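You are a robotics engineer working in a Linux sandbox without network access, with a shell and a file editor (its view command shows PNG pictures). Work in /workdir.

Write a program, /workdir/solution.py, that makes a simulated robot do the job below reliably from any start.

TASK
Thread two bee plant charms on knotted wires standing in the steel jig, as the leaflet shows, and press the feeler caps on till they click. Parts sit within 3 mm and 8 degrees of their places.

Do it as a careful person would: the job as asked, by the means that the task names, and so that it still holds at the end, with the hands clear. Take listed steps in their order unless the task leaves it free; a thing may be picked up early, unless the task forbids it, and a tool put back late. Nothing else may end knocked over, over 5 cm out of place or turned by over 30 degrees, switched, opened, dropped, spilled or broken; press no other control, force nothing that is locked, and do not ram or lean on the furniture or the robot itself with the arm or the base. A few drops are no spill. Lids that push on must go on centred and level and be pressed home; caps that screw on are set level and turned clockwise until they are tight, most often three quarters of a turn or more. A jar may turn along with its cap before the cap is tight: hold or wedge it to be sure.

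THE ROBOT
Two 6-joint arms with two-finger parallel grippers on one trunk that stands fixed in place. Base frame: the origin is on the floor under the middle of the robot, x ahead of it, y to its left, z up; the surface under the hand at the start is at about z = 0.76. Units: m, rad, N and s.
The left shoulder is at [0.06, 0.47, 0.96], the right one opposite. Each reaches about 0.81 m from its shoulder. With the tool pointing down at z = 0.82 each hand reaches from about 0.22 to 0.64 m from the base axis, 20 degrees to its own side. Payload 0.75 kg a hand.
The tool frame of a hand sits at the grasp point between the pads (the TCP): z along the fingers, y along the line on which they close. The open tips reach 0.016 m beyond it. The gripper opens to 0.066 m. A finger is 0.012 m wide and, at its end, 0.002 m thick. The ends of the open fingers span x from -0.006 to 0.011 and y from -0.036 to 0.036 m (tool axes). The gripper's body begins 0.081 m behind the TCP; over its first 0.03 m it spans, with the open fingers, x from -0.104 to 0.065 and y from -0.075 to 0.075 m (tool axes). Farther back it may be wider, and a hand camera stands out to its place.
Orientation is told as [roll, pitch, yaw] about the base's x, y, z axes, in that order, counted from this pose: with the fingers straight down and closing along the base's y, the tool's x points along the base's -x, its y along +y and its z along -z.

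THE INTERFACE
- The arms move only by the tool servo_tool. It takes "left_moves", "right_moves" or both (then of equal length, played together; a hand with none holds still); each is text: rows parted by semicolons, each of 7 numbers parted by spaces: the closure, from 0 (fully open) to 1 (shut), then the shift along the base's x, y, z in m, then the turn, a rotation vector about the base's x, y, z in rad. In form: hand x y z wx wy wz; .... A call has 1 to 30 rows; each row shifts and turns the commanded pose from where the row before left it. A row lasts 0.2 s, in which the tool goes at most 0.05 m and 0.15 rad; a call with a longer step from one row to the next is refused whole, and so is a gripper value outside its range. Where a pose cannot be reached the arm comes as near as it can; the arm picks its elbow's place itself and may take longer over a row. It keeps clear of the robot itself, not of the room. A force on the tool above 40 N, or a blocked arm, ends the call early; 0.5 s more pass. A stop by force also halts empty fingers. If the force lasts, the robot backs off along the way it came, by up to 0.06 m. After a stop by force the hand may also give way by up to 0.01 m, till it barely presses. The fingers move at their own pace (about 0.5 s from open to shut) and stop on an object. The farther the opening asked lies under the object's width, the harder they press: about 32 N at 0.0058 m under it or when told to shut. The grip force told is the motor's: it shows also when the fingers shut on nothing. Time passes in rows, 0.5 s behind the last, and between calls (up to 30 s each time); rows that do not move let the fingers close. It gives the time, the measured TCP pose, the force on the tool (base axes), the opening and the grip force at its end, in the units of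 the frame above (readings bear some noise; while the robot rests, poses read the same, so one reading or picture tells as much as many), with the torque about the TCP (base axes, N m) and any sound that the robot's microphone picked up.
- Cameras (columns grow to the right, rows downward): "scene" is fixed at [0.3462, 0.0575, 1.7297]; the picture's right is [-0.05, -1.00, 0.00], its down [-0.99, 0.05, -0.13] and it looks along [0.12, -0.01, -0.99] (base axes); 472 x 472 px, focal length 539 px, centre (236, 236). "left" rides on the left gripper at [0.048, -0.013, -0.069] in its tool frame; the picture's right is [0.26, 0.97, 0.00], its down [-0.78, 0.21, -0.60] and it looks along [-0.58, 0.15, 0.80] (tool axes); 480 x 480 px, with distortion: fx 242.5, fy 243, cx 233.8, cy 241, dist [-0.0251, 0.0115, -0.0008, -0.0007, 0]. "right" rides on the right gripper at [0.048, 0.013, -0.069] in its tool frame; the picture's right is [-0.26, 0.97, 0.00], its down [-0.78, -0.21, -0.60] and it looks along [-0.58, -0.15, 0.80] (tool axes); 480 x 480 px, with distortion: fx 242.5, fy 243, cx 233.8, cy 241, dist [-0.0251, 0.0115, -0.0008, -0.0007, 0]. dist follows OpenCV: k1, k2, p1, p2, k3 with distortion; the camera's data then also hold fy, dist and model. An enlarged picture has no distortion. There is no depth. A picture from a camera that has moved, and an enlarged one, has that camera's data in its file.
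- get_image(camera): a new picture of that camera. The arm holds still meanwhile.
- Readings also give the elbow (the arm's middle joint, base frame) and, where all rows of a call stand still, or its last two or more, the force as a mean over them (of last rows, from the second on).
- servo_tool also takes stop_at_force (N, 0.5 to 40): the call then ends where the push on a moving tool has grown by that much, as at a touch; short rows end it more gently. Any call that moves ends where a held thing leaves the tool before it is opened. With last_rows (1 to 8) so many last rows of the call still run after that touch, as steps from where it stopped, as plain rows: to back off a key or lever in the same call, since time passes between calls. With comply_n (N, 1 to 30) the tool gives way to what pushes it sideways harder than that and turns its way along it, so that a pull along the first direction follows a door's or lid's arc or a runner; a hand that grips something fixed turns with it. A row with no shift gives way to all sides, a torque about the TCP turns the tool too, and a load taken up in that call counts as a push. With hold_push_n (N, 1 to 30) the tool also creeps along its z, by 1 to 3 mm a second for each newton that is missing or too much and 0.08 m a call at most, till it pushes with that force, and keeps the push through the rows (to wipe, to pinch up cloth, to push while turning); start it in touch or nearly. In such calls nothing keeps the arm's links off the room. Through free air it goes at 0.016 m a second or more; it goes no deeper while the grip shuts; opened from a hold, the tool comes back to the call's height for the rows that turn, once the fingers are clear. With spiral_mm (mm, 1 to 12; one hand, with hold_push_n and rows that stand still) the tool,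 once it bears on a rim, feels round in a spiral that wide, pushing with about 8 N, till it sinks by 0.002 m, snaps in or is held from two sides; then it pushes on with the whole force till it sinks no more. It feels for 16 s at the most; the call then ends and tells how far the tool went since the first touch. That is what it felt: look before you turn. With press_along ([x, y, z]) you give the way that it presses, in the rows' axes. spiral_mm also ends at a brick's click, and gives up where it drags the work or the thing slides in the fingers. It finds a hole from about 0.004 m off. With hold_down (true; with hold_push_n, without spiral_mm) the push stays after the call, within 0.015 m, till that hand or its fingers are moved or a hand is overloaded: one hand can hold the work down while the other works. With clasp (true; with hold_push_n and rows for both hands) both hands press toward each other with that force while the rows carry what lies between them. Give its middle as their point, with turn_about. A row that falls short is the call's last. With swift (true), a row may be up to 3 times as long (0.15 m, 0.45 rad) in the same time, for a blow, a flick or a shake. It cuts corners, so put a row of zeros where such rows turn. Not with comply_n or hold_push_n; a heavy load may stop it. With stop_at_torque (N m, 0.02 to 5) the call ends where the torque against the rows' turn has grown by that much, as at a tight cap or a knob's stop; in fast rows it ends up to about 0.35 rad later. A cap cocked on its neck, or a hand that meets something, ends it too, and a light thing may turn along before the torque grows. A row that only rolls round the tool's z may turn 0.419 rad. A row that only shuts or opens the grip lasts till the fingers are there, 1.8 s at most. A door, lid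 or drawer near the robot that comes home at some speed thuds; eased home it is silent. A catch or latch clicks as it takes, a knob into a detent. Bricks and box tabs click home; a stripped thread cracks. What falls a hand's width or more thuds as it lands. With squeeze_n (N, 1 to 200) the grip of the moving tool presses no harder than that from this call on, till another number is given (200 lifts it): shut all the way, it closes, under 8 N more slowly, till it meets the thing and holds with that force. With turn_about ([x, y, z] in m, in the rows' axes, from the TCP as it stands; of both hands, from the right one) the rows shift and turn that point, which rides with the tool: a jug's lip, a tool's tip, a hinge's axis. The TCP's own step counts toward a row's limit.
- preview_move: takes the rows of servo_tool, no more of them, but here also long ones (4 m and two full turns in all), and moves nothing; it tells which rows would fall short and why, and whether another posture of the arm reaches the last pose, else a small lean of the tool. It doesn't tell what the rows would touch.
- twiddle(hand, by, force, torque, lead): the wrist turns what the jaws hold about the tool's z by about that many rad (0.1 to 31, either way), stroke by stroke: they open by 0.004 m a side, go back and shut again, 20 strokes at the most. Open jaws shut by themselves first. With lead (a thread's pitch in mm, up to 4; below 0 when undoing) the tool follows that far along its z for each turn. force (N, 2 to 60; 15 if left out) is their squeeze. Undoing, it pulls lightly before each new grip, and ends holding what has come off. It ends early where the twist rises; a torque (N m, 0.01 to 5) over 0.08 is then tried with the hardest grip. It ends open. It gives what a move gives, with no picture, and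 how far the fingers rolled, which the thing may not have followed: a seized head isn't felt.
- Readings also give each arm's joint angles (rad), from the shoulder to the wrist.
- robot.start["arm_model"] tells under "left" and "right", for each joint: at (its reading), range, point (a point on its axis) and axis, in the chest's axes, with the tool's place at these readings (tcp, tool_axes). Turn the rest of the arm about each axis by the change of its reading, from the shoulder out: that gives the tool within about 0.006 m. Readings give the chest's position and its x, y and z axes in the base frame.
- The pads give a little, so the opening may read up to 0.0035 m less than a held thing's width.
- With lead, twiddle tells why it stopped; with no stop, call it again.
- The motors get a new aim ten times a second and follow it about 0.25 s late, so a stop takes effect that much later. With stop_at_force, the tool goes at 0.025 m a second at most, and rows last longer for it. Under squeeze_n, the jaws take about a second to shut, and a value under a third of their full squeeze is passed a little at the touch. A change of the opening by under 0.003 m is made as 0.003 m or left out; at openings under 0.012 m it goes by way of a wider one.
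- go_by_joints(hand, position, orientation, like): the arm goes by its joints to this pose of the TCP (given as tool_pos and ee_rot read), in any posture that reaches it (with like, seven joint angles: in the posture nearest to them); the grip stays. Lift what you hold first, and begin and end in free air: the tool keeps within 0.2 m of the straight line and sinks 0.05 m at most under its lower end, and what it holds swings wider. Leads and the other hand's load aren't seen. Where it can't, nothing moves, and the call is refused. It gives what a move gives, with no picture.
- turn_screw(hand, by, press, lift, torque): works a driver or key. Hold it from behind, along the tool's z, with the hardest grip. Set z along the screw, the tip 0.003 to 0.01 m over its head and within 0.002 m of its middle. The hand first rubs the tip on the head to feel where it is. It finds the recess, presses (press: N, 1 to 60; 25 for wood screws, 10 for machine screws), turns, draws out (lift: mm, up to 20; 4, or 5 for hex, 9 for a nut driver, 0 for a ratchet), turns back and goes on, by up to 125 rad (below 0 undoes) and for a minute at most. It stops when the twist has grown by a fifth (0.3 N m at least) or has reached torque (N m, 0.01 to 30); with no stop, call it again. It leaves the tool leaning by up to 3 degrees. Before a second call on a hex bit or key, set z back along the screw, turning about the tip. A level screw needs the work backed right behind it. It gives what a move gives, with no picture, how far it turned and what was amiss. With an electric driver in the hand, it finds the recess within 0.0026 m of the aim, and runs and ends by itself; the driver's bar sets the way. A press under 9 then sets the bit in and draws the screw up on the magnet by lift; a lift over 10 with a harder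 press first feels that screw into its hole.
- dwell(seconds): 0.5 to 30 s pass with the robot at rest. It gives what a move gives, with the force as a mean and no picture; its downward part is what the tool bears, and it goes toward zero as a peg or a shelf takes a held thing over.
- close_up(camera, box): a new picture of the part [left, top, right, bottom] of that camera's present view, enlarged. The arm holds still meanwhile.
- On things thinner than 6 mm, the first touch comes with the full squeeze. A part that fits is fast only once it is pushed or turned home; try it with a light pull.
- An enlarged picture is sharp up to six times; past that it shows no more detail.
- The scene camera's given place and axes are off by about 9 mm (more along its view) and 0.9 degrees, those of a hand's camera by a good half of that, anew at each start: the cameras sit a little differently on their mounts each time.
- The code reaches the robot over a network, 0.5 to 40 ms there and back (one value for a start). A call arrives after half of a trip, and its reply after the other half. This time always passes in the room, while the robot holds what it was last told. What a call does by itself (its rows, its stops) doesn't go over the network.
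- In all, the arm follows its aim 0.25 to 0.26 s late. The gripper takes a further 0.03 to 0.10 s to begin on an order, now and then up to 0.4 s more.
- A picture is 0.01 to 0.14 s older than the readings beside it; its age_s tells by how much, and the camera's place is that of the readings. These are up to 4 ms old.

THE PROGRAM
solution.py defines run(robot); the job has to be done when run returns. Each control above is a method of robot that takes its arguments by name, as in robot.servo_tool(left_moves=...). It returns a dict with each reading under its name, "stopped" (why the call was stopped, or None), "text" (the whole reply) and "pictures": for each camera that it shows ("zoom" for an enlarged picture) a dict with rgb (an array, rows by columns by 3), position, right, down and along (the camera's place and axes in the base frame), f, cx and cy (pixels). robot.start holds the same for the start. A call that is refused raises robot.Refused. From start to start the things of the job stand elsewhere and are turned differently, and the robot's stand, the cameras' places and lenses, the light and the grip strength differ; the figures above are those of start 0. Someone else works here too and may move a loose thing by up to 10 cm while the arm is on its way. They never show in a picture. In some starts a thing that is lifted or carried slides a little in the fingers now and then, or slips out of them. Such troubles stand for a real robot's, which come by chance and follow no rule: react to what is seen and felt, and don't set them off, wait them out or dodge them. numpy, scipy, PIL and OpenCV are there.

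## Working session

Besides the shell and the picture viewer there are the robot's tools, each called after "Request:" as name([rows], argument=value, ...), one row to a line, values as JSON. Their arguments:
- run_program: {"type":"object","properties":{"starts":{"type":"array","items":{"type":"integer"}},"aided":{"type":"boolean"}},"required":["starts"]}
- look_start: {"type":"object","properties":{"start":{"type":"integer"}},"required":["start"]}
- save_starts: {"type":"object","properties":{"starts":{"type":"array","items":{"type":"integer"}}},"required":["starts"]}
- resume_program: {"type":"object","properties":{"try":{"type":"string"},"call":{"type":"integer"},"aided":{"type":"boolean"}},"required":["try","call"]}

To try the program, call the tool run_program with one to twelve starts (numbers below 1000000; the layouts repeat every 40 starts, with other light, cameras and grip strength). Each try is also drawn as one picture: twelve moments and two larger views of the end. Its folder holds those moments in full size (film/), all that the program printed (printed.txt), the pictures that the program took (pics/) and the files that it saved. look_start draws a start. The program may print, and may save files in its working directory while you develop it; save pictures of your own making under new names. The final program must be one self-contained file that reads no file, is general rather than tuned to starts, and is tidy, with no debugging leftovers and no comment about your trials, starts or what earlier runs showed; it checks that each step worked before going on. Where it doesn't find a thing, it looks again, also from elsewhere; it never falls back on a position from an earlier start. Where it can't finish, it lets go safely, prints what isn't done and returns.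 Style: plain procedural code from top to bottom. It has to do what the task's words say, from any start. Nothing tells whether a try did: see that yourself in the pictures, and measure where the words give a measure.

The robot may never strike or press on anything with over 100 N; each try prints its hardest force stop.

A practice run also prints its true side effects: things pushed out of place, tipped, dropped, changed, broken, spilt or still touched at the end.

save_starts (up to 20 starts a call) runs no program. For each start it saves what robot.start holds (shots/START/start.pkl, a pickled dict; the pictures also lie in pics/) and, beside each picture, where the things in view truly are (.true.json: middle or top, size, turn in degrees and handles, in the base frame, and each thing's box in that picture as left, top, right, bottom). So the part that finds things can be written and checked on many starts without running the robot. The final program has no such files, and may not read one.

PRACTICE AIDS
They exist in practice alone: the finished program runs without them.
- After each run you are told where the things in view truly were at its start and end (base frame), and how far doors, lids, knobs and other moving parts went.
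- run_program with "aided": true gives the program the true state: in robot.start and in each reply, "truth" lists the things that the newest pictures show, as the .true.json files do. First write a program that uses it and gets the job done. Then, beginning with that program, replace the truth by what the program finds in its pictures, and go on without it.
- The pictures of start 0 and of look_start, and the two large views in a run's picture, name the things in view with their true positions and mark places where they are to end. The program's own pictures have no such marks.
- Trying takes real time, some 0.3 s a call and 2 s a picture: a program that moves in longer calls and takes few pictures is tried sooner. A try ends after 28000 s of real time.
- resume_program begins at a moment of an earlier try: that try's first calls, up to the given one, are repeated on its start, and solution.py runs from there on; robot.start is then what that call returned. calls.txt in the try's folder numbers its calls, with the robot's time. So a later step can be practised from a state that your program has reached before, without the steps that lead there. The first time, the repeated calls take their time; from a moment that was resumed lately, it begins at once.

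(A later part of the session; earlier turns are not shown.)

```bash
cd /workdir; cat src/25_shapes.py src/30_fit.py
```

```text
# ---------------------------------------------------------------- the parts' shapes

ORDER = ("wire", "tail", "body", "collar", "wings", "head", "cap")
ROUND = ORDER[:4]  # parts that may sit at any turn about the wire
# Height of each part's origin in the finished charm.
SEATS = dict(wire=135.3, tail=73.4, body=89.4, collar=104.3, wings=112.3, head=122.3, cap=133.6)
# Each part has its own frame: origin in the middle of its bead, z along the hole. The finished
# charm has every part's axes parallel to the world's. Profiles list (z, radius) from the bottom up.
PROFILES = {
    "tail": ((-5, 2.3), (-4.15, 3.3), (-2.45, 4.7), (-0.75, 5.5), (0.9, 5.95), (3.35, 6.0), (5, 4.45)),
    "body": ((-11, 2.85), (-10, 4.15), (-8, 5.35), (-4.95, 6.5), (-3.15, 6.9), (0, 7.07), (2.1, 6.95), (4.45, 6.65),
             (8, 5.35), (10, 4.15), (11, 2.85)),
    "collar": ((-3.9, 3.6), (-3.3, 5.4), (-2, 6.35), (0, 6.75), (2, 6.35), (3.3, 5.4), (3.9, 3.6)),
    "wings": ((-4.05, 3.9), (-3.55, 4.5), (3.55, 4.5), (4.05, 3.9)),
    "head": ((-6.03, 2.6), (-5.7, 3.8), (-5, 4.9), (-3.5, 6.08), (-1.8, 6.63), (0, 6.76), (1.8, 6.63), (3.5, 6.08),
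             (5, 4.9), (5.7, 3.8), (6.03, 2.6)),
    "cap": ((-5.25, 3.96), (-3.7, 5.47), (3.3, 5.47), (5.25, 3.45)),
}
BLADE = np.array([(4.65, -1.9), (4.65, 2.5), (12.3, 8.9), (18.3, 11.8), (24.95, 10.35), (27.55, 4.55), (24.75, -2.25),
                  (18.3, -5.8), (10.45, -5.4)])
FEELER = np.array([7.5, 16.3])
MOUTH = 1.87  # radius of a hole at the bead's face
HOLES, COUNTERSINK = (35.0, -35.0), 2.6  # the holes lie along the jig's y
WIRE, KNOT = 121.0, (-71.8, -66.9)  # the wire's frame lies at its top
# How an outline's inside differs from its outside in (brightness, warmth); zeros stand for any way.
DARK, LIGHT, WARM, COLD, ANY = (-1.0, 0.3), (1.0, 0.0), (0.0, 0.8), (-0.7, -0.3), (0.0, 0.0)


def turned(profile, count=36):
    angles = np.linspace(0, 2 * np.pi, count, endpoint=False)
    return np.vstack([np.c_[radius * np.cos(angles), radius * np.sin(angles), np.full(count, z)] for z, radius in profile])


def ball(centre, radius, count=20):
    return centre + turned([(radius * np.sin(a), radius * np.cos(a)) for a in np.linspace(-1.4, 1.4, count // 2)], count)


def planes_of(points, margin=0.0):
    """The faces of a convex solid as rows (outward normal, offset), moved outward by a margin."""
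    return np.unique(ConvexHull(points).equations.round(2), axis=0) - [0, 0, 0, margin]


def blade(side, inset, thickness):
    sides = unit(np.roll(BLADE, -1, 0) - BLADE)
    corners = BLADE + inset * (sides - np.roll(sides, 1, 0)) / np.abs(np.linalg.det(np.stack([sides, np.roll(sides, 1, 0)], 1)))[:, None]
    return np.array([(x, y * side, z) for y, z in corners for x in (-thickness / 2, thickness / 2)])


def make_shape(kind):
    """A part as convex pieces with their contrasts and weights, the solids that hide things, and balls that fill it."""
    if kind == "wire":
        knot = [(z, 2.7) for z in KNOT]
        return dict(pieces=[(turned([(0, 0.7), (-WIRE, 0.7)], 12), ANY, 1), (turned(knot), ANY, 1)], solids=[planes_of(turned(knot, 12))],
                    balls=np.array([(0, 0, z, 1.5) for z in np.linspace(-WIRE + 1.5, 0, 21)] + [(0, 0, np.mean(KNOT), 3.5)]))
    if kind == "jig":
        top = np.array([(x * JIG[0], y * JIG[1], JIG_TOP) for x in (-1, 1) for y in (-1, 1)])
        pieces = [(top, ANY, 1)] + [(turned([(JIG_TOP, COUNTERSINK)]) + [0, y, 0], ANY, 2) for y in HOLES]
        return dict(pieces=pieces, solids=[], balls=np.c_[top * 0.6 + 0.4 * JIG_TOP * UP, np.full(4, 25)])
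    profile = np.array(PROFILES[kind])
    (bottom, _), (top, _), radius = profile[0], profile[-1], profile[:, 1].max()
    pieces = [(turned(profile), dict(tail=DARK, head=DARK, wings=ANY).get(kind, WARM), 1)]
    pieces += [(turned([(z, MOUTH)], 24), ANY, 2) for z in (bottom, top)[:1 if kind == "cap" else 2]]
    solids = [planes_of(turned(profile, 12), -0.05)]
    balls = [(0, 0, z, min(radius, top)) for z in np.unique([min(bottom + radius, 0), 0, max(top - radius, 0)])]
    if radius > top + 1:
        balls += [(*place, top) for place in turned([(0, radius - top)], 6)]
    if kind in ("tail", "wings", "cap"):
        pieces += [(turned([crease]), ANY, 0.6) for crease in dict(tail=profile[-2:], wings=profile[::3], cap=profile)[kind]]
    if kind == "body":
        bands = ((0, 4, WARM), (3, 5, COLD), (4, 7, WARM), (6, 8, COLD), (7, 11, WARM))
        pieces[:1] = [(turned(profile[first:last]), contrast, 1) for first, last, contrast in bands]
    for side in (1, -1):
        if kind == "head":
            pieces.append((carry(spin(2, np.pi + side * 0.48) @ shift([6.85, 0, 0.9]) @ spin(1, np.pi / 2 - 0.1),
                                 turned([(0, 1.57), (0.4, 1.0)], 12)), LIGHT, 3))
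        if kind == "cap":
            pieces.append((ball(np.r_[0, FEELER * [side, 1]], 1.5), DARK, 2))
            solids.append(planes_of(ball(np.r_[0, FEELER * [side, 1]], 1.4, 8)))
            balls += [(0, side * y, z, size) for y, z, size in ((1.6, 6.5, 1), (2.3, 9, 1), (3.3, 11.5, 1), (5, 14, 1), (*FEELER, 1.7))]
        if kind == "wings":
            pieces += [(blade(side, 0, 0.5), DARK, 0.6), (blade(side, 0.85, 0.02), LIGHT, 0.6)]
            balls += [(0, side * y, z, 1.5) for y, z in np.vstack([BLADE, (BLADE + np.roll(BLADE, 1, 0)) / 2, BLADE / 2 + [8, 1.5]]) * 0.94 + [1, 0.2]]
    return dict(pieces=pieces, solids=solids, balls=np.array(balls, float))


SHAPES = {kind: make_shape(kind) for kind in (*PROFILES, "wire", "jig")}


def load_balls(kind, pose):
    balls = SHAPES[kind]["balls"]
    return np.c_[carry(pose, balls[:, :3]), balls[:, 3]]


def thing_boxes(thing):
    balls = load_balls(thing["kind"], thing["pose"])
    return boxes(balls[:, :3], 0, balls[:, 3] + thing.get("doubt", 0))


def finger_points(opening, side, depths):
    sections = [(depth, finger_section(depth, opening)) for depth in depths]
    return np.array([(x, side * y, TIP - depth) for depth, (low, high, inner, outer) in sections
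                     for x in (low, high) for y in (inner, outer)])


def fingers_shape(opening):
    fingers = [finger_points(opening, side, (0, 34)) - PAD for side in (1, -1)]
    return dict(pieces=[(points, DARK, 1) for points in fingers], solids=[planes_of(points, -0.1) for points in fingers],
                balls=np.array([(0, side * opening / 2, -10, 12) for side in (1, -1)]))


def moved_planes(pose, planes):
    normals = planes[:, :3] @ pose[:3, :3].T
    return np.c_[normals, planes[:, 3] - normals @ pose[:3, 3]]


def screens(view, without=()):
    """The solids that may hide something in a view: bench, fingers and parts."""
    found = [np.c_[np.vstack([np.eye(3), -np.eye(3)]), np.r_[-box[:3], box[:3]] - np.tile(box[3:6], 2)] for box in bench()[1:5]]
    found[1][2, 3] += 0.5  # so that the jig doesn't hide its own top
    for hand, (joints, opening) in view["arms"].items():
        own = hand == view["camera"]
        tool = view["pose"] @ inverse(ARM[hand]["mount"]) if own else tool_pose(hand, joints)
        found += [moved_planes(tool, planes_of(finger_points(opening, side, depths), 0.25 if own else 0.7))
                  for side in (1, -1) for depths in ((0, 34), (34, 55, 85))]
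    for thing in STATE["things"]:
        if all(thing is not skip for skip in without):
            found += [moved_planes(thing["pose"], planes) for planes in SHAPES[thing["kind"]]["solids"]]
    return found


def hidden(eye, points, solids):
    """Which points lie behind or in a solid, seen from the eye; one column for each solid."""
    planes, firsts = np.float32(np.vstack(solids)), np.cumsum([0] + [len(planes) for planes in solids[:-1]])
    start, end = planes @ np.float32([*eye, 1]), np.float32(points) @ planes[:, :3].T + planes[:, 3]
    share = start / (start - end + 1e-9)
    enter = np.maximum.reduceat(np.where(start > 0, np.where(end < 0, share, 2), 0), firsts, 1)
    return enter < np.minimum.reduceat(np.where((start <= 0) & (end > 0), share, 1), firsts, 1)


# ---------------------------------------------------------------- fitting shapes to pictures

CHANCE, SURE = 0.3, 0.55  # the edge scores that clutter reaches, and from which a fit is believed


def scale_at(view, point):
    """Pixels to the millimetre."""
    return view["f"] / max(carry(inverse(view["pose"]), point)[2], 10)


def tone_slopes(rgb, blur):
    """Slopes of brightness and warmth along the rows, then down the columns."""
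    logs = np.log(cv2.GaussianBlur(rgb, (0, 0), blur) + 10)
    tones = logs @ np.float32([[0.33, 0.5], [0.33, 0.5], [0.33, -1]])
    return np.dstack([cv2.Sobel(tones, -1, 1, 0, scale=0.125), cv2.Sobel(tones, -1, 0, 1, scale=0.125)])


def edge_strength(slopes, normals, contrast):
    """How strong an edge with these outward normals and this contrast is."""
    across = slopes[..., :2] * normals[..., :1] + slopes[..., 2:] * normals[..., 1:]
    along = slopes[..., 2:] * normals[..., :1] - slopes[..., :2] * normals[..., 1:]
    signed = -(across * contrast).sum(-1) - 1.2 * np.abs((along * contrast).sum(-1))
    return np.maximum(np.where(np.any(contrast, -1), signed, 0.7 * (length(across) - 1.2 * length(along))), 0)


def near_screens(view, kind, pose, without, reach):
    """Those screens of a view that come near a part."""
    balls = load_balls(kind, pose)
    solids = screens(view, without)
    grown = [planes - [0, 0, 0, reach + balls[:, 3].max()] for planes in solids]
    return [planes for planes, near in zip(solids, hidden(view["pose"][:3, 3], balls[:, :3], grown).any(0)) if near]


def outline(view, shape, pose, solids, spacing):
    """The visible outline: world points, pixels, outward normals in the picture, and the piece of each."""
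    rows, seen_from = [], inverse(view["pose"]) @ pose
    for number, (points, _, _) in enumerate(shape["pieces"]):
        local = carry(seen_from, points)
        flat = local[:, :2] * (max(seen_from[2, 3], 10) / np.maximum(local[:, 2:], 10))
        loop = cv2.convexHull(np.float32(flat), returnPoints=False)[:, 0]
        ahead = np.r_[loop[1:], loop[0]]
        sides = flat[ahead] - flat[loop]
        lengths = np.hypot(*sides.T) + 1e-9
        run = np.cumsum(lengths)
        at = np.arange(spacing / 2, run[-1], spacing)
        side = np.searchsorted(run, at)
        share = ((run[side] - at) / lengths[side])[:, None]
        rows.append(np.hstack([points[loop[side]] * share + points[ahead[side]] * (1 - share),
                               sides[side, ::-1] * [1, -1] / lengths[side, None], np.full((len(at), 1), number)]))
    rows = np.vstack(rows)
    points = carry(pose, rows[:, :3])
    pixels = project(view, points)
    solids = solids + [moved_planes(pose, planes) for planes in shape["solids"]]
    shown = in_picture(view, pixels) & ~hidden(view["pose"][:3, 3], points, solids).any(1)
    return points[shown], pixels[shown], rows[shown, 3:5], rows[shown, 5].astype(int)


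def edge_maps(view, at, half, contrasts, slack):
    """Edge scores around a point at 3 px/mm, for each contrast and 16 directions, spread by slack mm."""
    step, size = scale_at(view, at) / 3, int(6 * half)
    corner = project(view, at) - step * size / 2
    grid = corner + step * np.stack(np.meshgrid(np.arange(size), np.arange(size)), -1)
    slopes = tone_slopes(sample(cv2.GaussianBlur(view["rgb"], (0, 0), 0.4 * step), grid), 0.5)
    maps = []
    for contrast in contrasts:
        for angle in np.arange(16) * np.pi / 8:
            strength = edge_strength(slopes, np.float32([np.cos(angle), np.sin(angle)]), np.float32(contrast))
            score = strength / (strength + 0.04)
            for _ in range(int(3 * slack)):
                score = np.maximum(score, cv2.dilate(score, np.ones((3, 3))) * (1 - 0.12 / slack))
            maps.append(score - cv2.blur(score, (31, 31)) * 0.5 - CHANCE / 2)
    return np.array(maps), corner, step


def search(kind, guesses, views, reach, without, rounds):
    """The best poses of a part near some guesses at one place, and the best guess of each tilt. Shifts go up to reach."""
    shape, at = SHAPES[kind], guesses[0][:3, 3]
    contrasts = sorted({contrast for _, contrast, _ in shape["pieces"]})
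    layers = np.array([16 * contrasts.index(contrast) for _, contrast, _ in shape["pieces"]])
    weights = np.array([weight for _, _, weight in shape["pieces"]], np.float32)
    shifts = np.stack(np.meshgrid(*[np.linspace(-far, far, 2 * int(far / 0.7) + 1) for far in reach]), -1).reshape(-1, 3)
    half = max(length(points).max() for points, _, _ in shape["pieces"]) + 1.5 * length(reach) + 6
    tables = []
    for view in views:
        maps, corner, step = edge_maps(view, at, half, contrasts, 1.2)
        moves = np.round((project(view, at + shifts) - project(view, at)) / step / 2) @ [2, 2 * maps.shape[2]]
        moves, which = np.unique(moves.astype(int), return_inverse=True)
        tables.append((view, near_screens(view, kind, guesses[0], without, 20), maps, corner, step, moves, which))

    def tried(pose):
        pose, total = frame(pose[:3, :3], at), -0.3 * length(shifts / (np.array(reach) + 0.1)) ** 2
        for view, solids, maps, corner, step, moves, which in tables:
            _, pixels, normals, pieces = outline(view, shape, pose, solids, 1.0)
            layer = layers[pieces] + np.round(np.arctan2(normals[:, 1], normals[:, 0]) * 8 / np.pi).astype(int) % 16
            places = np.round((pixels - corner) / step).astype(int) @ [1, maps.shape[2]] + layer * maps[0].size
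            total = total + (weights[pieces] @ maps.take(places[:, None] + moves, mode="clip"))[which]
        return total.max(), shift(shifts[total.argmax()]) @ pose

    found = sorted((tried(guess) for guess in guesses), key=lambda trial: -trial[0])
    by_tilt = {round(pose[2, 2], 1): pose for _, pose in found[::-1]}
    for count, spread in rounds:
        found = sorted(found, key=lambda trial: -trial[0])[:count]
        for number in range(len(found)):
            for _ in range(12 if spread else 0):
                trial = tried(nudged(found[number][1], np.r_[RNG.normal(0, spread, 3), 0, 0, 0]))
                found[number] = max(found[number], trial, key=lambda trial: trial[0])
    return [pose for _, pose in found] + list(by_tilt.values())


def refine(kind, pose, views, slacks, spread=(0.15, 0.15, 0.15, 3, 3, 3), without=(), reaches=(1.2, 1.2, 0.8, 0.8, 0.5, 0.35, 0.35)):
    """Draws a part's outline onto the nearest edges. Each view may be off by its slack, in mm.

    Returns the pose, the mean edge score in all and in each view, how much outline each view shows, the
    evidence over chance in all and for each piece, and the views' offsets.
    """
    shape, start, offsets = SHAPES[kind], pose, np.zeros((len(views), 2))
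    contrasts, weights = (np.array([piece[column] for piece in shape["pieces"]]) for column in (1, 2))
    solids = [near_screens(view, kind, pose, without, 3) for view in views]
    prior = np.r_[spread, np.repeat(slacks, 2)] ** -2.0
    for view in views:
        if "slopes" not in view:
            view["slopes"] = tone_slopes(view["rgb"], 1.1)
    for reach in reaches:
        rows, gaps_seen, trust, scores, counts, owners = [], [], [], [], [], []
        for number, view in enumerate(views):
            points, pixels, normals, pieces = outline(view, shape, pose, solids[number], 0.4)
            if len(points) == 0:
                continue
            scale, places = scale_at(view, pose[:3, 3]), np.linspace(-reach, reach, 25)
            line = pixels[:, None] + scale * (offsets[number] + places[:, None] * normals[:, None])
            strength = edge_strength(sample(view["slopes"], line), normals[:, None], contrasts[pieces, None])
            gap, best = peak(np.sqrt(strength) * np.exp(-0.7 * (places / reach) ** 2), places)
            slopes = pixel_slopes(view, points, normals) / scale
            rows.append(np.hstack([np.cross(points - pose[:3, 3], slopes), slopes, np.kron(np.eye(len(views))[number], normals)]))
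            gaps_seen.append(gap)
            trust.append(weights[pieces] * best ** 2 / (best ** 2 + 0.02))
            nearby = strength[:, np.abs(places) <= max(0.15, 1 / scale)].max(1)
            scores.append(nearby / (nearby + 0.012))
            counts.append(weights[pieces] * 0.4)
            owners.append(np.c_[pieces, np.full(len(pieces), number)])
        if not rows:
            nothing = np.zeros(len(views))
            return dict(pose=start, score=0.0, evidence=0.0, offsets=offsets, shown=nothing, scores=nothing, pieces=0 * weights)
        rows, gap, trust, scores, counts, owners = (np.concatenate(part) for part in (rows, gaps_seen, trust, scores, counts, owners))
        change, so_far = np.zeros(len(prior)), np.r_[twist_between(start, pose), offsets.ravel()]
        for width in (1.0, 0.5, 0.35, 0.35):
            weight = trust / (1 + ((gap - rows @ change) / (width * reach)) ** 2) ** 2 / 0.4 ** 2
            normal = rows.T @ (rows * weight[:, None]) + np.diag(prior)
            change = np.linalg.solve(normal, rows.T @ (weight * gap) - prior * so_far)
        pose, offsets = nudged(pose, change[:6]), offsets + change[6:].reshape(-1, 2)
    shown = np.bincount(owners[:, 1], counts, len(views))
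    return dict(pose=pose, score=scores @ counts / counts.sum(), evidence=(scores - CHANCE) @ counts, offsets=offsets,
                shown=shown, scores=np.bincount(owners[:, 1], scores * counts, len(views)) / (shown + 1),
                pieces=np.bincount(owners[:, 0], (scores - CHANCE) * counts, len(weights)))


def believed(fit, evidence=60):
    return fit["score"] > SURE and fit["evidence"] > evidence


def borne_out(fit, score):
    """Whether each view that should show a fair length of the outline does so."""
    return ((fit["scores"] > score) | (fit["shown"] < 7)).all()


def best_fit(fits):
    return max(fits, key=lambda fit: fit["evidence"])


def resting_turns(kind):
    """The ways in which a part may stand or lie."""
    tilts, steps = {"wings": ((0, 20, 90, 110, 180, -20, -90, -110), 12), "cap": ((0, 80, 105, 130, -80, -105, -130), 9),
                    "tail": ((0, 60, 100, 180, -60, -100), 6), "head": ((0, 90, 180, -90), 6)}.get(kind, ((0, 90), 8))
    turns = [spin(2, yaw) @ spin(1, np.radians(tilt)) for tilt in tilts
             for yaw in np.arange(steps if tilt % 180 or kind in ("wings", "cap") else 1) * np.pi / steps]
    return [turn @ spin(2, angle) for turn in turns for angle in np.arange(12 if kind == "head" else 1) * np.pi / 6]


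def identify(kind, place, views, slacks, reach, without, upright):
    """The pose of a part that is near a place, upright or else turned in any way."""
    def best_of(poses):
        return best_fit(refine(kind, pose, views, slacks, without=without) for pose in poses)

    guesses = [shift(place) @ turn for turn in resting_turns(kind) if turn[2, 2] > 0.99 or not upright]
    fit = best_of(search(kind, guesses, views, reach, without, ((4, 0.1),) if upright else ((12, 0.15), (4, 0.07))))
    spins = 24 if kind in ("head", "cap") else 1
    spun = [fit["pose"] @ spin(2, angle) @ spin(0, flip) for angle in np.arange(spins) * np.pi / 12 for flip in (0, np.pi)]
    return best_fit([fit, best_of(search(kind, spun, views, (1.5, 1.5, 1.5), without, ((6, 0.07),)))])


def refit(thing, views, slacks, reach, turn, pose=None):
    """The pose of a thing that may have shifted by up to reach, and turned by about turn, from its last or a given pose."""
    kind, pose = thing["kind"], thing["pose"] if pose is None else pose
    if kind == "wire":
        guesses, spread = [shift(place) @ pose for place in ring_places(reach, 1.2)], (turn / 4, turn / 4, 0.001, reach, reach, reach)
    else:
        turns = [nudged(pose, np.r_[way * turn, 0, 0, 0]) for way in np.vstack([np.eye(3), -np.eye(3)]) if turn > 0.12]
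        guesses = [pose] + search(kind, [pose] + turns, views, (reach,) * 3, [thing], ((1 + len(turns) // 2, turn / 1.5),))
        spread = (turn,) * 3 + (reach / 2,) * 3
    fit = best_fit(refine(kind, guess, views, slacks, spread, [thing]) for guess in guesses)
    if kind in ROUND:
        fit["pose"] = fit["pose"] @ spin(2, -yaw_of(inverse(pose) @ fit["pose"]))
    mark(views, kind, fit); log("  refit", kind, show(fit["pose"]), twist_between(pose, fit["pose"]) * [57, 57, 57, 1, 1, 1], fit["scores"], round(fit["evidence"]))  #DEV
    return fit


def ring_places(reach, spacing):
    """Level shifts that cover a disc."""
    return np.vstack([np.zeros(3)] + [turned([(0, ring * spacing)], 6 * ring) for ring in range(1, round(reach / spacing) + 1)])


def fit_wire(wire, views, slacks, reach):
    """The pose of a standing wire whose top may have leant over by up to reach since it was last seen."""
    foot, fits = wire["pose"] @ shift([0, 0, 12 - WIRE]), []
    for place in ring_places(reach, 1.3):
        guess = nudged(foot, np.r_[np.cross(UP, place) / (WIRE - 12), 0, 0, 0]) @ shift([0, 0, WIRE - 12])
        fits.append(refine("wire", guess, views, slacks, (0.008, 0.008, 0.001, 1, 1, 0.7), [wire], (0.8, 0.6, 0.4, 0.3)))
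    fit = best_fit(fits)
    mark(views, "wire", fit); log("  wire", show(fit["pose"]), fit["scores"], round(fit["evidence"]))  #DEV
    return fit


def fit_jig(views, slacks, reach):
    """The pose of the jig, which may have slid by up to reach since it was last seen."""
    guesses = [STATE["jig"] @ spin(2, angle) for angle in np.arange(-reach, reach + 0.1, 2) / 100]
    guesses = [STATE["jig"]] + search("jig", guesses, views, (reach, reach, 0), (), ((3, 0),))
    fit = best_fit(refine("jig", guess, views, slacks, (1e-4, 1e-4, 0.03, 2, 2, 0.3)) for guess in guesses)
    mark(views, "jig", fit); log("  jig", show(fit["pose"]), fit["scores"], round(fit["evidence"]))  #DEV
    return fit


def aligned(view, holder):
    """The view with its camera moved so that the other hand's fingers show where that hand's joints put them."""
    SHAPES["fingers"] = fingers_shape(ARM[holder]["opening"])
    pads, bare = tool_pose(holder) @ shift(PAD), dict(view, arms={view["camera"]: view["arms"][view["camera"]]})
    guesses = [pads] + search("fingers", [pads], [bare], (3.5, 3.5, 3.5), (), ())
    fit = best_fit(refine("fingers", guess, [bare], [0.01], (1e-3,) * 3 + (1.5,) * 3) for guess in guesses)
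    moved = fit["pose"][:3, 3] - pads[:3, 3]
    sight = unit(pads[:3, 3] - view["pose"][:3, 3])
    moved -= sight * (moved @ sight)
    log("  aligned", moved, round(fit["score"], 2), round(fit["evidence"]))  #DEV
    realign(view, shift(-moved) @ view["pose"])  #DEV
    return dict(view, pose=shift(-moved) @ view["pose"]) if fit["evidence"] > 8 else view
```

```bash
cd /workdir; cat src/35_survey.py src/40_grips.py
```

```text
# ---------------------------------------------------------------- finding and inspecting parts

TABLE = np.array([[-160.0, -380.0], [195.0, 380.0]])  # the part of the table that is searched
SURVEY_POSES = ((-130, 90, 250, -10, 0, 0), (-110, 220, 200, -60, -10, -30), (10, 90, 230, -35, 35, -130), (20, 120, 230, -50, 35, 130))


def parts(kind, threaded=False):
    return [thing for thing in STATE["things"] if thing["kind"] == kind and ("hole" in thing) == threaded]


def missing():
    return [kind for kind in ORDER if len(parts(kind)) + len(parts(kind, True)) < 2]


def stack(hole):
    """The wire at a hole of the jig and the parts on it, from the bottom up."""
    return [thing for kind in ORDER for thing in parts(kind, True) if thing["hole"] == hole]


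def open_holes(kind):
    return [hole for hole in (0, 1) if len(stack(hole)) == ORDER.index(kind)]


def seat(kind, hole, turn=0.0):
    return STATE["jig"] @ shift([0, HOLES[hole], SEATS[kind]]) @ spin(2, turn)


def lean_through(hole, point):
    """Leans the wire at a hole, with the parts on it, so that it runs through a world point."""
    foot = carry(seat("wire", hole), (12 - WIRE) * UP)
    axis = nudged(shift(foot), np.r_[np.cross(UP, unit(point - foot)), 0, 0, 0])
    for thing in stack(hole):
        thing["pose"] = axis @ shift((SEATS[thing["kind"]] - foot[2]) * UP) @ spin(2, yaw_of(thing["pose"]))


def middle_of(thing):
    return carry(thing["pose"], dict(wire=np.mean(KNOT), wings=3, cap=5).get(thing["kind"], 0) * UP)


def span_of(thing):
    return dict(wire=75, wings=72, cap=40).get(thing["kind"], 34) + 2 * thing["doubt"]


def nearer_hand(place):
    return "left" if carry(inverse(ARM["left"]["base"]), place)[1] > 0 else "right"


def look_from_elsewhere(hand, thing, eyes, elevations, facing, span):
    """One more close picture of a thing, from another side than some earlier eyes; none if there is no such place."""
    at = middle_of(thing)
    covered = unit(np.reshape(eyes, (-1, 3)) - at)
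    marks = at + ring_places(4, 4) + np.outer([0, 3, -3, 3, -3, 3, -3], UP)
    placed = place_camera(hand, marks, span_of(thing) * 0.6, (110, 220), elevations,
                          lambda sides: 4 * np.exp(5 * (np.abs(sides @ covered.T) - 1)).sum(1) - sides @ facing, [thing])
    return [look(hand, at, span)] if placed else []


def eyes_of(views):
    return [view["pose"][:3, 3] for view in views]


def tidy_pose(kind, pose):
    """Of the poses that look the same, the one with the part's y level and its z up, or else toward the nearer shoulder."""
    hand = nearer_hand(pose[:3, 3])
    inward = unit(carry(ARM[hand]["base"], SHOULDER * [1, SIDE[hand], 1]) - pose[:3, 3]) * [1, 1, 0]
    if kind in ("body", "collar") and pose[:3, 2] @ (UP + 0.5 * inward) < 0:
        pose = pose @ spin(0, np.pi)
    return pose @ spin(2, np.arctan2(pose[2, 1], pose[2, 0])) if kind in ROUND and abs(pose[2, 2]) < 0.9 else pose


def inspect(thing, kinds=()):
    """Finds the kind and the exact pose of a thing that is within its doubt of where it is thought to be."""
    hand, views = nearer_hand(thing["pose"][:3, 3]), []
    upright = "hole" in thing or thing["kind"] == "wire"
    elevations, front = ((5, 50), np.array([-1.0, 0, 0])) if upright else ((20, 75), np.zeros(3))
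    park(OTHER[hand])
    for _ in range(2):
        for _ in range(2):
            views += look_from_elsewhere(hand, thing, eyes_of(views), elevations, front, span_of(thing))
        if len(views) < 2:
            return False
        reach = (thing["doubt"] + 2, thing["doubt"] + 2, 3 if upright else 5)
        if thing["kind"] == "wire":
            fit = dict(fit_wire(thing, views[-2:], [0.4, 0.4], 4), kind="wire")
        else:
            fit = best_fit(dict(identify(kind, thing["pose"][:3, 3], views[-2:], [0.5, 0.5], reach, [thing], upright), kind=kind)
                           for kind in kinds or [thing["kind"]])
        mark(views[-2:], fit["kind"], fit); log("inspect", fit["kind"], show(fit["pose"]), round(fit["score"], 2), fit["scores"], round(fit["evidence"]), fit["pieces"].round())  #DEV
        seen = believed(fit, 35 if upright else 60)
        if (seen and fit["scores"].min() > 0.5) or (fit["evidence"] < 20 and not upright):
            break
        if not upright:
            thing["pose"] = fit["pose"]
    if not seen:
        return False
    thing.update(kind=fit["kind"], pose=fit["pose"], doubt=0)
    views = views[-2:]
    for extra in range(4 if thing["kind"] == "head" else 0):
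        if fit["pieces"][-2:].sum() > 35:
            break
        facing = -2 * thing["pose"][:3, 0] * (extra % 2 == 0)
        views += look_from_elsewhere(hand, thing, eyes_of(views), (15, 75), facing, span_of(thing))
        fit = identify("head", thing["pose"][:3, 3], views, [0.5] * len(views), (2, 2, 2), [thing], upright)
        mark(views, "head", fit); log("  eyes", show(fit["pose"]), round(fit["score"], 2), fit["pieces"].round())  #DEV
        thing["pose"] = fit["pose"]
    thing["pose"] = tidy_pose(thing["kind"], thing["pose"])
    return True


def seen_in_place(kind, hole):
    """Looks whether a part of a kind sits at its place at a hole of the jig, and notes it if so."""
    thing = dict(kind=kind, pose=seat(kind, hole), hole=hole, doubt=2)
    if not inspect(thing) or thing["pose"][2, 3] < SEATS[kind] - 2.5:
        return False
    STATE["things"].append(thing)
    if kind == "wire":
        lean_through(hole, thing["pose"][:3, 3])
    return True


def odd_pixels(view):
    """How far each pixel differs in brightness and warmth from the bare surface around it, and which surface it shows."""
    eye, size = view["pose"][:3, 3], len(view["rgb"])
    ways = rays(view, np.stack(np.meshgrid(*[np.arange(0.5, size, 2)] * 2), -1))
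    solids = screens(view) + [planes_of([*peg, 0] + turned([(0, 5.5), (17, 5.5), (22, 1.5)], 6)) for peg in PEGS]
    tones = np.log(cv2.GaussianBlur(view["rgb"], (0, 0), 0.5) + 10) @ np.float32([[0.33, 0.5], [0.33, 0.5], [0.33, -1]])
    odd, surfaces = np.zeros_like(tones), np.zeros((size, size))
    for number, height in enumerate((0, MAT_TOP, JIG_TOP), 1):
        points = eye + ways * (height - eye[2]) / np.minimum(ways[..., 2:], -0.05)
        bare = [(points[..., :2] > TABLE[0]) & (points[..., :2] < TABLE[1]), np.abs(points[..., :2]) < MAT,
                np.abs(carry(inverse(STATE["jig"]), points)[..., :2]) < JIG - 2][number - 1].all(-1)
        if bare.any():
            shaded = gaps(points[bare], np.zeros(1), bench()[number:]) < 5
            bare[bare] = ~shaded & ~hidden(eye, points[bare] + 0.2 * UP, solids).any(1)
        bare = cv2.erode(cv2.resize(np.float32(bare), (size, size), interpolation=cv2.INTER_NEAREST), np.ones((3, 3)))
        weight = bare
        for blur, slack in ((30, 0.3), (16, 0.15), (9, 0.1)):
            usual = cv2.GaussianBlur(tones * weight[..., None], (0, 0), blur) / (cv2.GaussianBlur(weight, (0, 0), blur)[..., None] + 1e-9)
            weight = bare / (1 + (length(tones - usual) / slack) ** 2) ** 2
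        odd, surfaces = odd + (tones - usual) * bare[..., None], np.where(bare, number, surfaces)
    return odd, surfaces


def survey_map(views):
    """A grid of places just over the bench, and at each how much the views show there: anything, warm colour, black."""
    grid = np.stack(np.meshgrid(*[np.arange(low, high, 2.0) for low, high in TABLE.T], [6.0], indexing="ij"), -1)[:, :, 0]
    on_jig = (np.abs(carry(inverse(STATE["jig"]), grid)[..., :2]) < JIG).all(-1)
    grid[..., 2] += np.where(on_jig, JIG_TOP, (np.abs(grid[..., :2]) < BOARD).all(-1) * MAT_TOP)
    votes = np.zeros((*on_jig.shape, 4))
    for view in views:
        odd, surfaces = odd_pixels(view)
        unlike_shade = np.where(surfaces == 2, odd.max(-1), length(odd))
        signs = np.dstack([np.clip(unlike_shade / 0.15 - 1, 0, 1), odd[..., 1] > 0.6, (odd[..., 0] < -0.7) & (odd[..., 1] < 0.6), surfaces > 0])
        pixels, depth = project(view, grid), carry(inverse(view["pose"]), grid)[..., 2]
        weight = in_picture(view, pixels) * (depth > 50) * np.minimum(250 / length(grid - view["pose"][:3, 3]), 1) ** 2
        for high in (False, True):
            shown = cv2.GaussianBlur(np.float32(signs * ((surfaces == 3) == high)[..., None]), (0, 0), 1.2)
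            votes += sample(shown, pixels) * (weight * (on_jig == high))[..., None]
    votes = cv2.GaussianBlur(votes, (0, 0), 1.5)
    return grid, votes[..., :3] / (votes[..., 3:] + 0.03 * len(views))


def survey_views():
    """Whole pictures of the bench from both hands, each time from somewhat different places."""
    views = []
    for hand in HANDS:
        park(OTHER[hand])
        set_fingers(hand, 66)
        for row in SURVEY_POSES:
            x, y, z, heading, lean, roll = row + RNG.normal(0, [12, 12, 5, 8, 3, 8])
            if travel(hand, joints_for(hand, pointing((x, y * SIDE[hand], z), heading * SIDE[hand], lean, roll * SIDE[hand]))):
                views.append(look(hand))
    return views


def survey(views):
    """Looks closely at the likeliest places in some whole pictures until no part is missing."""
    grid, votes = survey_map(views)
    strength = votes.sum(-1) * np.where((grid[..., 0] < 135) & (np.abs(grid[..., 1]) < 290), 1, 0.3)
    peaks = np.argwhere((strength == cv2.dilate(strength, np.ones((9, 9)))) & (strength > 0.22))
    keep_map(grid, votes)  #DEV
    for row, column in sorted(peaks, key=lambda peak: -strength[tuple(peak)])[:22]:
        place, (_, warm, black) = grid[row, column], votes[row, column]
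        if not missing() or any(length(load_balls(thing["kind"], thing["pose"])[:, :3] - place).min() < 9 for thing in STATE["things"]):
            continue
        log("candidate", place, votes[row, column])  #DEV
        groups = [("body", "cap", "collar", "tail")] if warm > 0.15 else [("head", "tail"), ("wings",)][::1 if black > 0.25 else -1]
        for kinds in groups:
            kinds = [kind for kind in kinds if kind in missing() or kind in ("body", "cap", "head")]
            thing = dict(kind=(kinds or ["wings"])[-1], pose=shift(place), doubt=6)
            for _ in range(3 if "wings" in kinds else 0):
                weight = (length(grid - thing["pose"][:3, 3]) < 28) * np.clip(votes[..., 0] - 0.1 - votes[..., 1], 1e-6, 0.3)
                thing.update(pose=shift(np.tensordot(weight, grid) / weight.sum()), doubt=16)
            if set(kinds) & set(missing()) and inspect(thing, kinds):
                STATE["things"] = [other for other in STATE["things"] if length(other["pose"][:3, 3] - thing["pose"][:3, 3]) > 5] + [thing]
                break


def find_parts(kind):
    """Makes sure that the loose parts of a kind are known exactly, and searches the bench for any that are gone."""
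    for _ in range(4):
        for thing in parts(kind):
            if (thing["doubt"] or len(parts(kind)) + len(parts(kind, True)) > 2) and not inspect(thing):
                forget(thing)
        for hole in open_holes(kind):
            if kind in missing():
                seen_in_place(kind, hole)
        if kind not in missing():
            break
        survey(survey_views())
    return parts(kind)


# ---------------------------------------------------------------- choosing grips

DROPS = dict(wire=0, tail=12, body=12, collar=12, wings=2.5, head=4, cap=0)  # how far above its seat each part is let go
# How each part rests on a flat surface: its tilt and its turn about its own axis in degrees, and the height of its origin.
RESTS = dict(wire=((90, 0, 3.2),), tail=((0, 0, 5), (90, 0, 6)), body=((0, 0, 11), (90, 0, 7)), collar=((0, 0, 3.9),),
             head=((0, 0, 6), *((90, turn, 6.8) for turn in range(0, 360, 12))), cap=((0, 0, 5.3), (105, 0, 6.3), (-105, 0, 6.3)),
             wings=((0, 0, 5.8), (116, 0, 5.9), (-116, 0, 5.9), *((tilt, turn, 4.7) for tilt in (90, -90) for turn in (8, -8))))
# Places of a part between the pads, from their middle, each with its cost.
PADS = (((0, 0, -0.8), 0), ((0, 0, 0.5), 0.3), ((2, 0, 0.3), 0.5), ((-2, 0, 0.3), 0.5), ((0, 0, 1.5), 1.2))
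TURNS = np.radians(np.arange(0, 360, 12))
RELAY = 3.0  # the cost of laying a part down and taking it anew


def pinches(kind):
    """The ways to pinch a part: the fingers' line as a frame's y, the two points of touch, a cost, whether the hole stays free."""
    if kind == "wings":
        ways = [(spin(2, np.pi / 2 + slant), [[-4.5, 0, 0], [4.5, 0, 0]] @ spin(2, -slant)[:3, :3], 2 * abs(slant), True) for slant in (0, 0.3, -0.3)]
        ways += [(spin(0, slant), [[0, 27.55, 4.55], [0, -27.55, 4.55]], 1 + 8 * abs(slant), True) for slant in (0, 0.07, -0.07)]
        for y, top, bottom, cost in ((0, 4.05, -4.05, 0.3), (18.3, 11.8, -5.8, 0.8), (-18.3, 11.8, -5.8, 0.8)):
            ways += [(spin(1, slant) @ spin(0, np.pi / 2), [[0, y, top], [0, y, bottom]], cost + 3 * abs(slant), y != 0 and abs(slant) < 0.3)
                     for slant in (0, 0.2, -0.2, 0.4, -0.4)]
        return ways + [(line @ spin(2, np.pi), ends[::-1], *rest) for line, ends, *rest in ways]
    profile = np.array(PROFILES.get(kind, [(z, 2.7) for z in KNOT]))
    rim, ways = np.array([(0, side * radius, z) for z, radius in profile for side in (1, -1)]), []
    for slant in dict(wire=[0], body=[0, 18, -18, 90, -90], cap=[0, 30, -30, 55, -55], head=[0, 30, -30, 60, -60, 90, -90]).get(kind, [0, 90, -90]):
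        line = spin(0, np.radians(slant))
        ends = [rim[reach > reach.max() - 0.15].mean(0) for reach in (rim @ line[:3, 1], -rim @ line[:3, 1])]
        ways += [(turn @ line, carry(turn, ends), 0.6 * (slant != 0), slant == 0) for turn in spin(2, TURNS[:1 if abs(slant) == 90 else None])]
    return ways


def frills(kind, pose):
    """A part's feelers or wings as obstacles."""
    balls = load_balls(kind, pose)
    thin = (balls[:, 3] < 2) & (kind in ("wings", "cap"))
    return boxes(balls[thin, :3], 0, balls[thin, 3] - 1)


def make_grips(kind):
    """All the ways to hold a part: its pose in the tool frame, its width, a cost, and whether the hole stays free."""
    rows, pitches = [], spin(1, np.radians(np.arange(0, 360, 7.5)))
    for line, ends, cost, free in pinches(kind):
        grips = pitches @ inverse(frame(line[:3, :3], np.mean(ends, 0)))
        touch = np.abs(carry(grips, ends[0]))
        grips = shift(PAD - touch[:, 2:] * UP) @ grips
        fingers = np.array(finger_balls(2 * touch[0, 1] + 2))
        room = gaps(carry(inverse(grips), fingers[:, :3]), fingers[:, 3], frills(kind, np.eye(4))).min(1)
        rows += [(grip, round(2 * touch[0, 1]), cost, free) for grip in grips[(room > 0) & (touch[:, 0] < 3.2)]]
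    return {name: np.array(column) for name, column in zip(("grip", "width", "cost", "free"), zip(*rows))}


GRIPS = {kind: make_grips(kind) for kind in ORDER}


def present_grip(thing):
    return dict(grip=thing["grip"][None], width=np.array([thing["width"]]), cost=np.zeros(1), free=np.array([thing["free"]]))


def surroundings(things):
    return np.vstack([bench()] + [thing_boxes(thing) for thing in things])


def strain(joints):
    """A cost for postures near the ends of the joints' ranges; infinite where there is no posture."""
    room = np.minimum(joints - JOINT_LOW, JOINT_HIGH - joints)
    return np.nan_to_num((4 * np.maximum(0.25 - room, 0) + 15 * np.maximum(0.1 - room, 0)).sum(-1), nan=np.inf)


def reach_cost(hand, tools, openings, things, lifts=(0, 12, 35), need=(0.4, 3.0)):
    """The cost of coming straight down to each tool pose. Less room than need[0] is barred, more than need[1] is free."""
    joints = np.array([joints_for(hand, shift(lift * UP) @ tools) for lift in lifts])
    cost = np.where(np.ptp(joints, axis=0).max(-1) < 0.6, strain(joints).max(0), np.inf)
    room = np.where(np.isfinite(cost), need[1], -1)
    for opening in np.unique(openings):
        for postures in joints:
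            tried = (room >= need[0]) & (openings == opening)
            if tried.any():
                room[tried] = np.minimum(room[tried], clearance(hand, postures[tried], opening, things, far=need[1]))
    return cost + np.where(room < need[0], np.inf, 2 * (1 - room / need[1]) ** 2)


def lifts_of(thing):
    """Heights on the way up from a grip on a thing, up to where the hand is clear of it."""
    return (0, 20, 45) if thing["kind"] == "wire" else (0, 5, 12, 22, 35) + (55,) * ("hole" in thing)


def pick_cost(hand, thing, others):
    """For each grip, the cost of taking a part from among others, the exact grip, and how wide the fingers open for it."""
    kind, grips = thing["kind"], GRIPS[thing["kind"]]
    bead = load_balls(kind, thing["pose"])[SHAPES[kind]["balls"][:, 3] > 2]
    things = np.vstack([surroundings(others), frills(kind, thing["pose"]), boxes(bead[:, :3], 0, bead[:, 3] - 0.8)])
    costs, exact, openings = np.full(len(grips["cost"]), np.inf), grips["grip"].copy(), grips["width"].copy()
    tools = thing["pose"] @ inverse(grips["grip"])
    likely = np.flatnonzero((tools[:, 2, 2] < 0.1) & (np.abs(tools[:, 2, 1]) < 0.5) & ~np.isnan(joints_for(hand, tools)[:, 0]))
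    for spare, extra in ((9, 0), (6, 0.3), (3.5, 1.0), (2, 2.0)):
        for pad, more in PADS:
            tried = likely[costs[likely] > extra + more]
            moved = shift(pad) @ grips["grip"][tried]
            cost = extra + more + reach_cost(hand, thing["pose"] @ inverse(moved), grips["width"][tried] + spare, things,
                                             lifts_of(thing))
            better = cost < costs[tried]
            tried = tried[better]
            costs[tried], exact[tried], openings[tried] = cost[better], moved[better], grips["width"][tried] + spare
    costs += grips["cost"] + 3 * np.maximum(np.abs(tools[:, 2, 1]) - 0.1, 0)
    for failed in thing.get("failed", []):
        costs += 2 * np.exp(-((tools[:, :3, :3] - failed[:3, :3]) ** 2).sum((1, 2)) / 0.3)
    return costs, exact, openings


def thread_cost(hand, thing, hole, grips):
    """For each grip, the cost of threading a part at a hole of the jig, and the part's turn about the wire for it."""
    kind = thing["kind"]
    things = surroundings([other for other in all_but(thing) if (other["kind"], other.get("hole")) != ("wire", hole)])
    turns = TURNS if kind in ROUND else np.array([0] if kind == "head" else [0, np.pi])
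    attitudes = np.round(grips["grip"][:, :3, 2] if kind in ROUND else grips["grip"][:, :3, :3].reshape(-1, 9), 3)
    _, firsts, which = np.unique(np.c_[attitudes + 0.0, grips["width"]], axis=0, return_index=True, return_inverse=True)
    tools = seat(kind, hole, turns)[:, None] @ inverse(grips["grip"][firsts])
    low, high = DROPS[kind] - 1, 45 if kind == "wire" else SEATS["wire"] + 20 - PROFILES[kind][0][0] - SEATS[kind]
    openings = np.tile(grips["width"][firsts] + 4, len(turns))
    costs = reach_cost(hand, tools.reshape(-1, 4, 4), openings, things, np.linspace(low, high, 4), (0.5, 6)).reshape(len(turns), -1)
    sight = unit(carry(tools, PAD) - carry(tools, ARM[hand]["mount"][:3, 3]))
    costs += (np.maximum(-np.degrees(np.arcsin(sight[..., 2])) - 25, 0) / 40) ** 2 + 4 * np.maximum(tools[..., 2, 2] + 0.3, 0)
    best = tools[costs.argmin(0), np.arange(len(firsts))][which.ravel()] @ grips["grip"]
    return np.where(grips["free"], costs.min(0)[which.ravel()], np.inf), yaw_of(inverse(STATE["jig"]) @ best)


def free_spots(thing):
    """Places with room to lay a part down: beside each arm, and between the arms."""
    middle = ARM["left"]["base"][1, 3]
    grid = np.stack(np.meshgrid(np.arange(-128, 60, 6.0), np.arange(-310, 311, 6.0), [0.0]), -1).reshape(-1, 3)
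    grid[:, 2] = (np.abs(grid[:, :2]) < BOARD).all(1) * MAT_TOP
    edge = np.abs((np.abs(grid[:, :2]) - BOARD).max(1))
    room = gaps(grid + 5 * UP, np.full(1, 20.0), np.delete(surroundings(all_but(thing)), [0, 1], 0)) + 20
    need = dict(wings=31, cap=22).get(thing["kind"], 18)
    penalty = np.where(np.minimum(room, edge) < need, np.inf, 4 * (50 - room) + 4 * np.maximum(35 - edge, 0))
    anchors = [(-70, 255), (-70, -255), (-122, middle + 130), (-122, middle - 130), (-122, middle), (-47, middle)]
    return grid[np.unique([(penalty + length(grid[:, :2] - anchor)).argmin() for anchor in anchors])]


def resting_poses(kind):
    """The poses in which a part can be laid down at the origin."""
    middle = shift(-np.mean(KNOT) * UP * (kind == "wire"))
    return np.array([shift(height * UP) @ spin(2, yaw) @ spin(1, np.radians(tilt)) @ spin(2, np.radians(turn)) @ middle
                     for tilt, turn, height in RESTS[kind] for yaw in TURNS[:1 if kind in ROUND and tilt == 0 else None]])


def lay_costs(hand, thing, spots, poses, grips):
    """Pairs of a resting pose and a grip with the pads about upright, and the cost of each pair at each spot."""
    backs = inverse(grips["grip"])
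    pairs = np.nonzero((np.abs(poses[:, 2, :3] @ backs[:, :3, 1].T) < (0.1 if len(backs) > 1 else 0.35)) & (poses[:, 2, :3] @ backs[:, :3, 2].T < -0.4))
    tools, widths = poses[pairs[0]] @ backs[pairs[1]], grips["width"][pairs[1]]
    _, firsts, which = np.unique(np.c_[tools[:, :3].reshape(-1, 12).round(2) + 0.0, widths], axis=0, return_index=True, return_inverse=True)
    things = surroundings(all_but(thing))
    costs = [reach_cost(hand, shift(spot + UP) @ tools[firsts], widths[firsts] + 8, things)[which.ravel()] for spot in spots]
    lying = 1.0 * (poses[pairs[0], 2, 2] < 0.5) * (thing["kind"] != "wings")
    return *pairs, np.reshape(costs, (len(spots), -1)) + lying


def plan_relays(thing, hole):
    """The least cost of getting a part threaded from each resting pose at each free spot, and from each grip of each hand."""
    kind, grips = thing["kind"], GRIPS[thing["kind"]]
    from_grip = {hand: thread_cost(hand, thing, hole, grips)[0] for hand in HANDS}
    spots, poses = free_spots(thing), resting_poses(kind)
    tables, from_rest = {hand: lay_costs(hand, thing, spots, poses, grips) for hand in HANDS}, np.full((len(spots), len(poses)), np.inf)
    for _ in range(3):
        for hand, (pose, grip, costs) in tables.items():
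            for spot in range(len(spots)):
                np.minimum.at(from_rest[spot], pose, costs[spot] + grips["cost"][grip] + from_grip[hand][grip])
        for hand, (pose, grip, costs) in tables.items():
            np.minimum.at(from_grip[hand], grip, (costs + from_rest[:, pose]).min(0) + RELAY)
    return dict(from_grip=from_grip, spots=spots, poses=poses, from_rest=from_rest)


def best_pick(picks, onward):
    """The cheapest of all hands' grips, given the cost of going on from each: cost, hand, grip's number."""
    return min(((picks[hand][0] + onward[hand]).min(), hand, (picks[hand][0] + onward[hand]).argmin()) for hand in HANDS)
```

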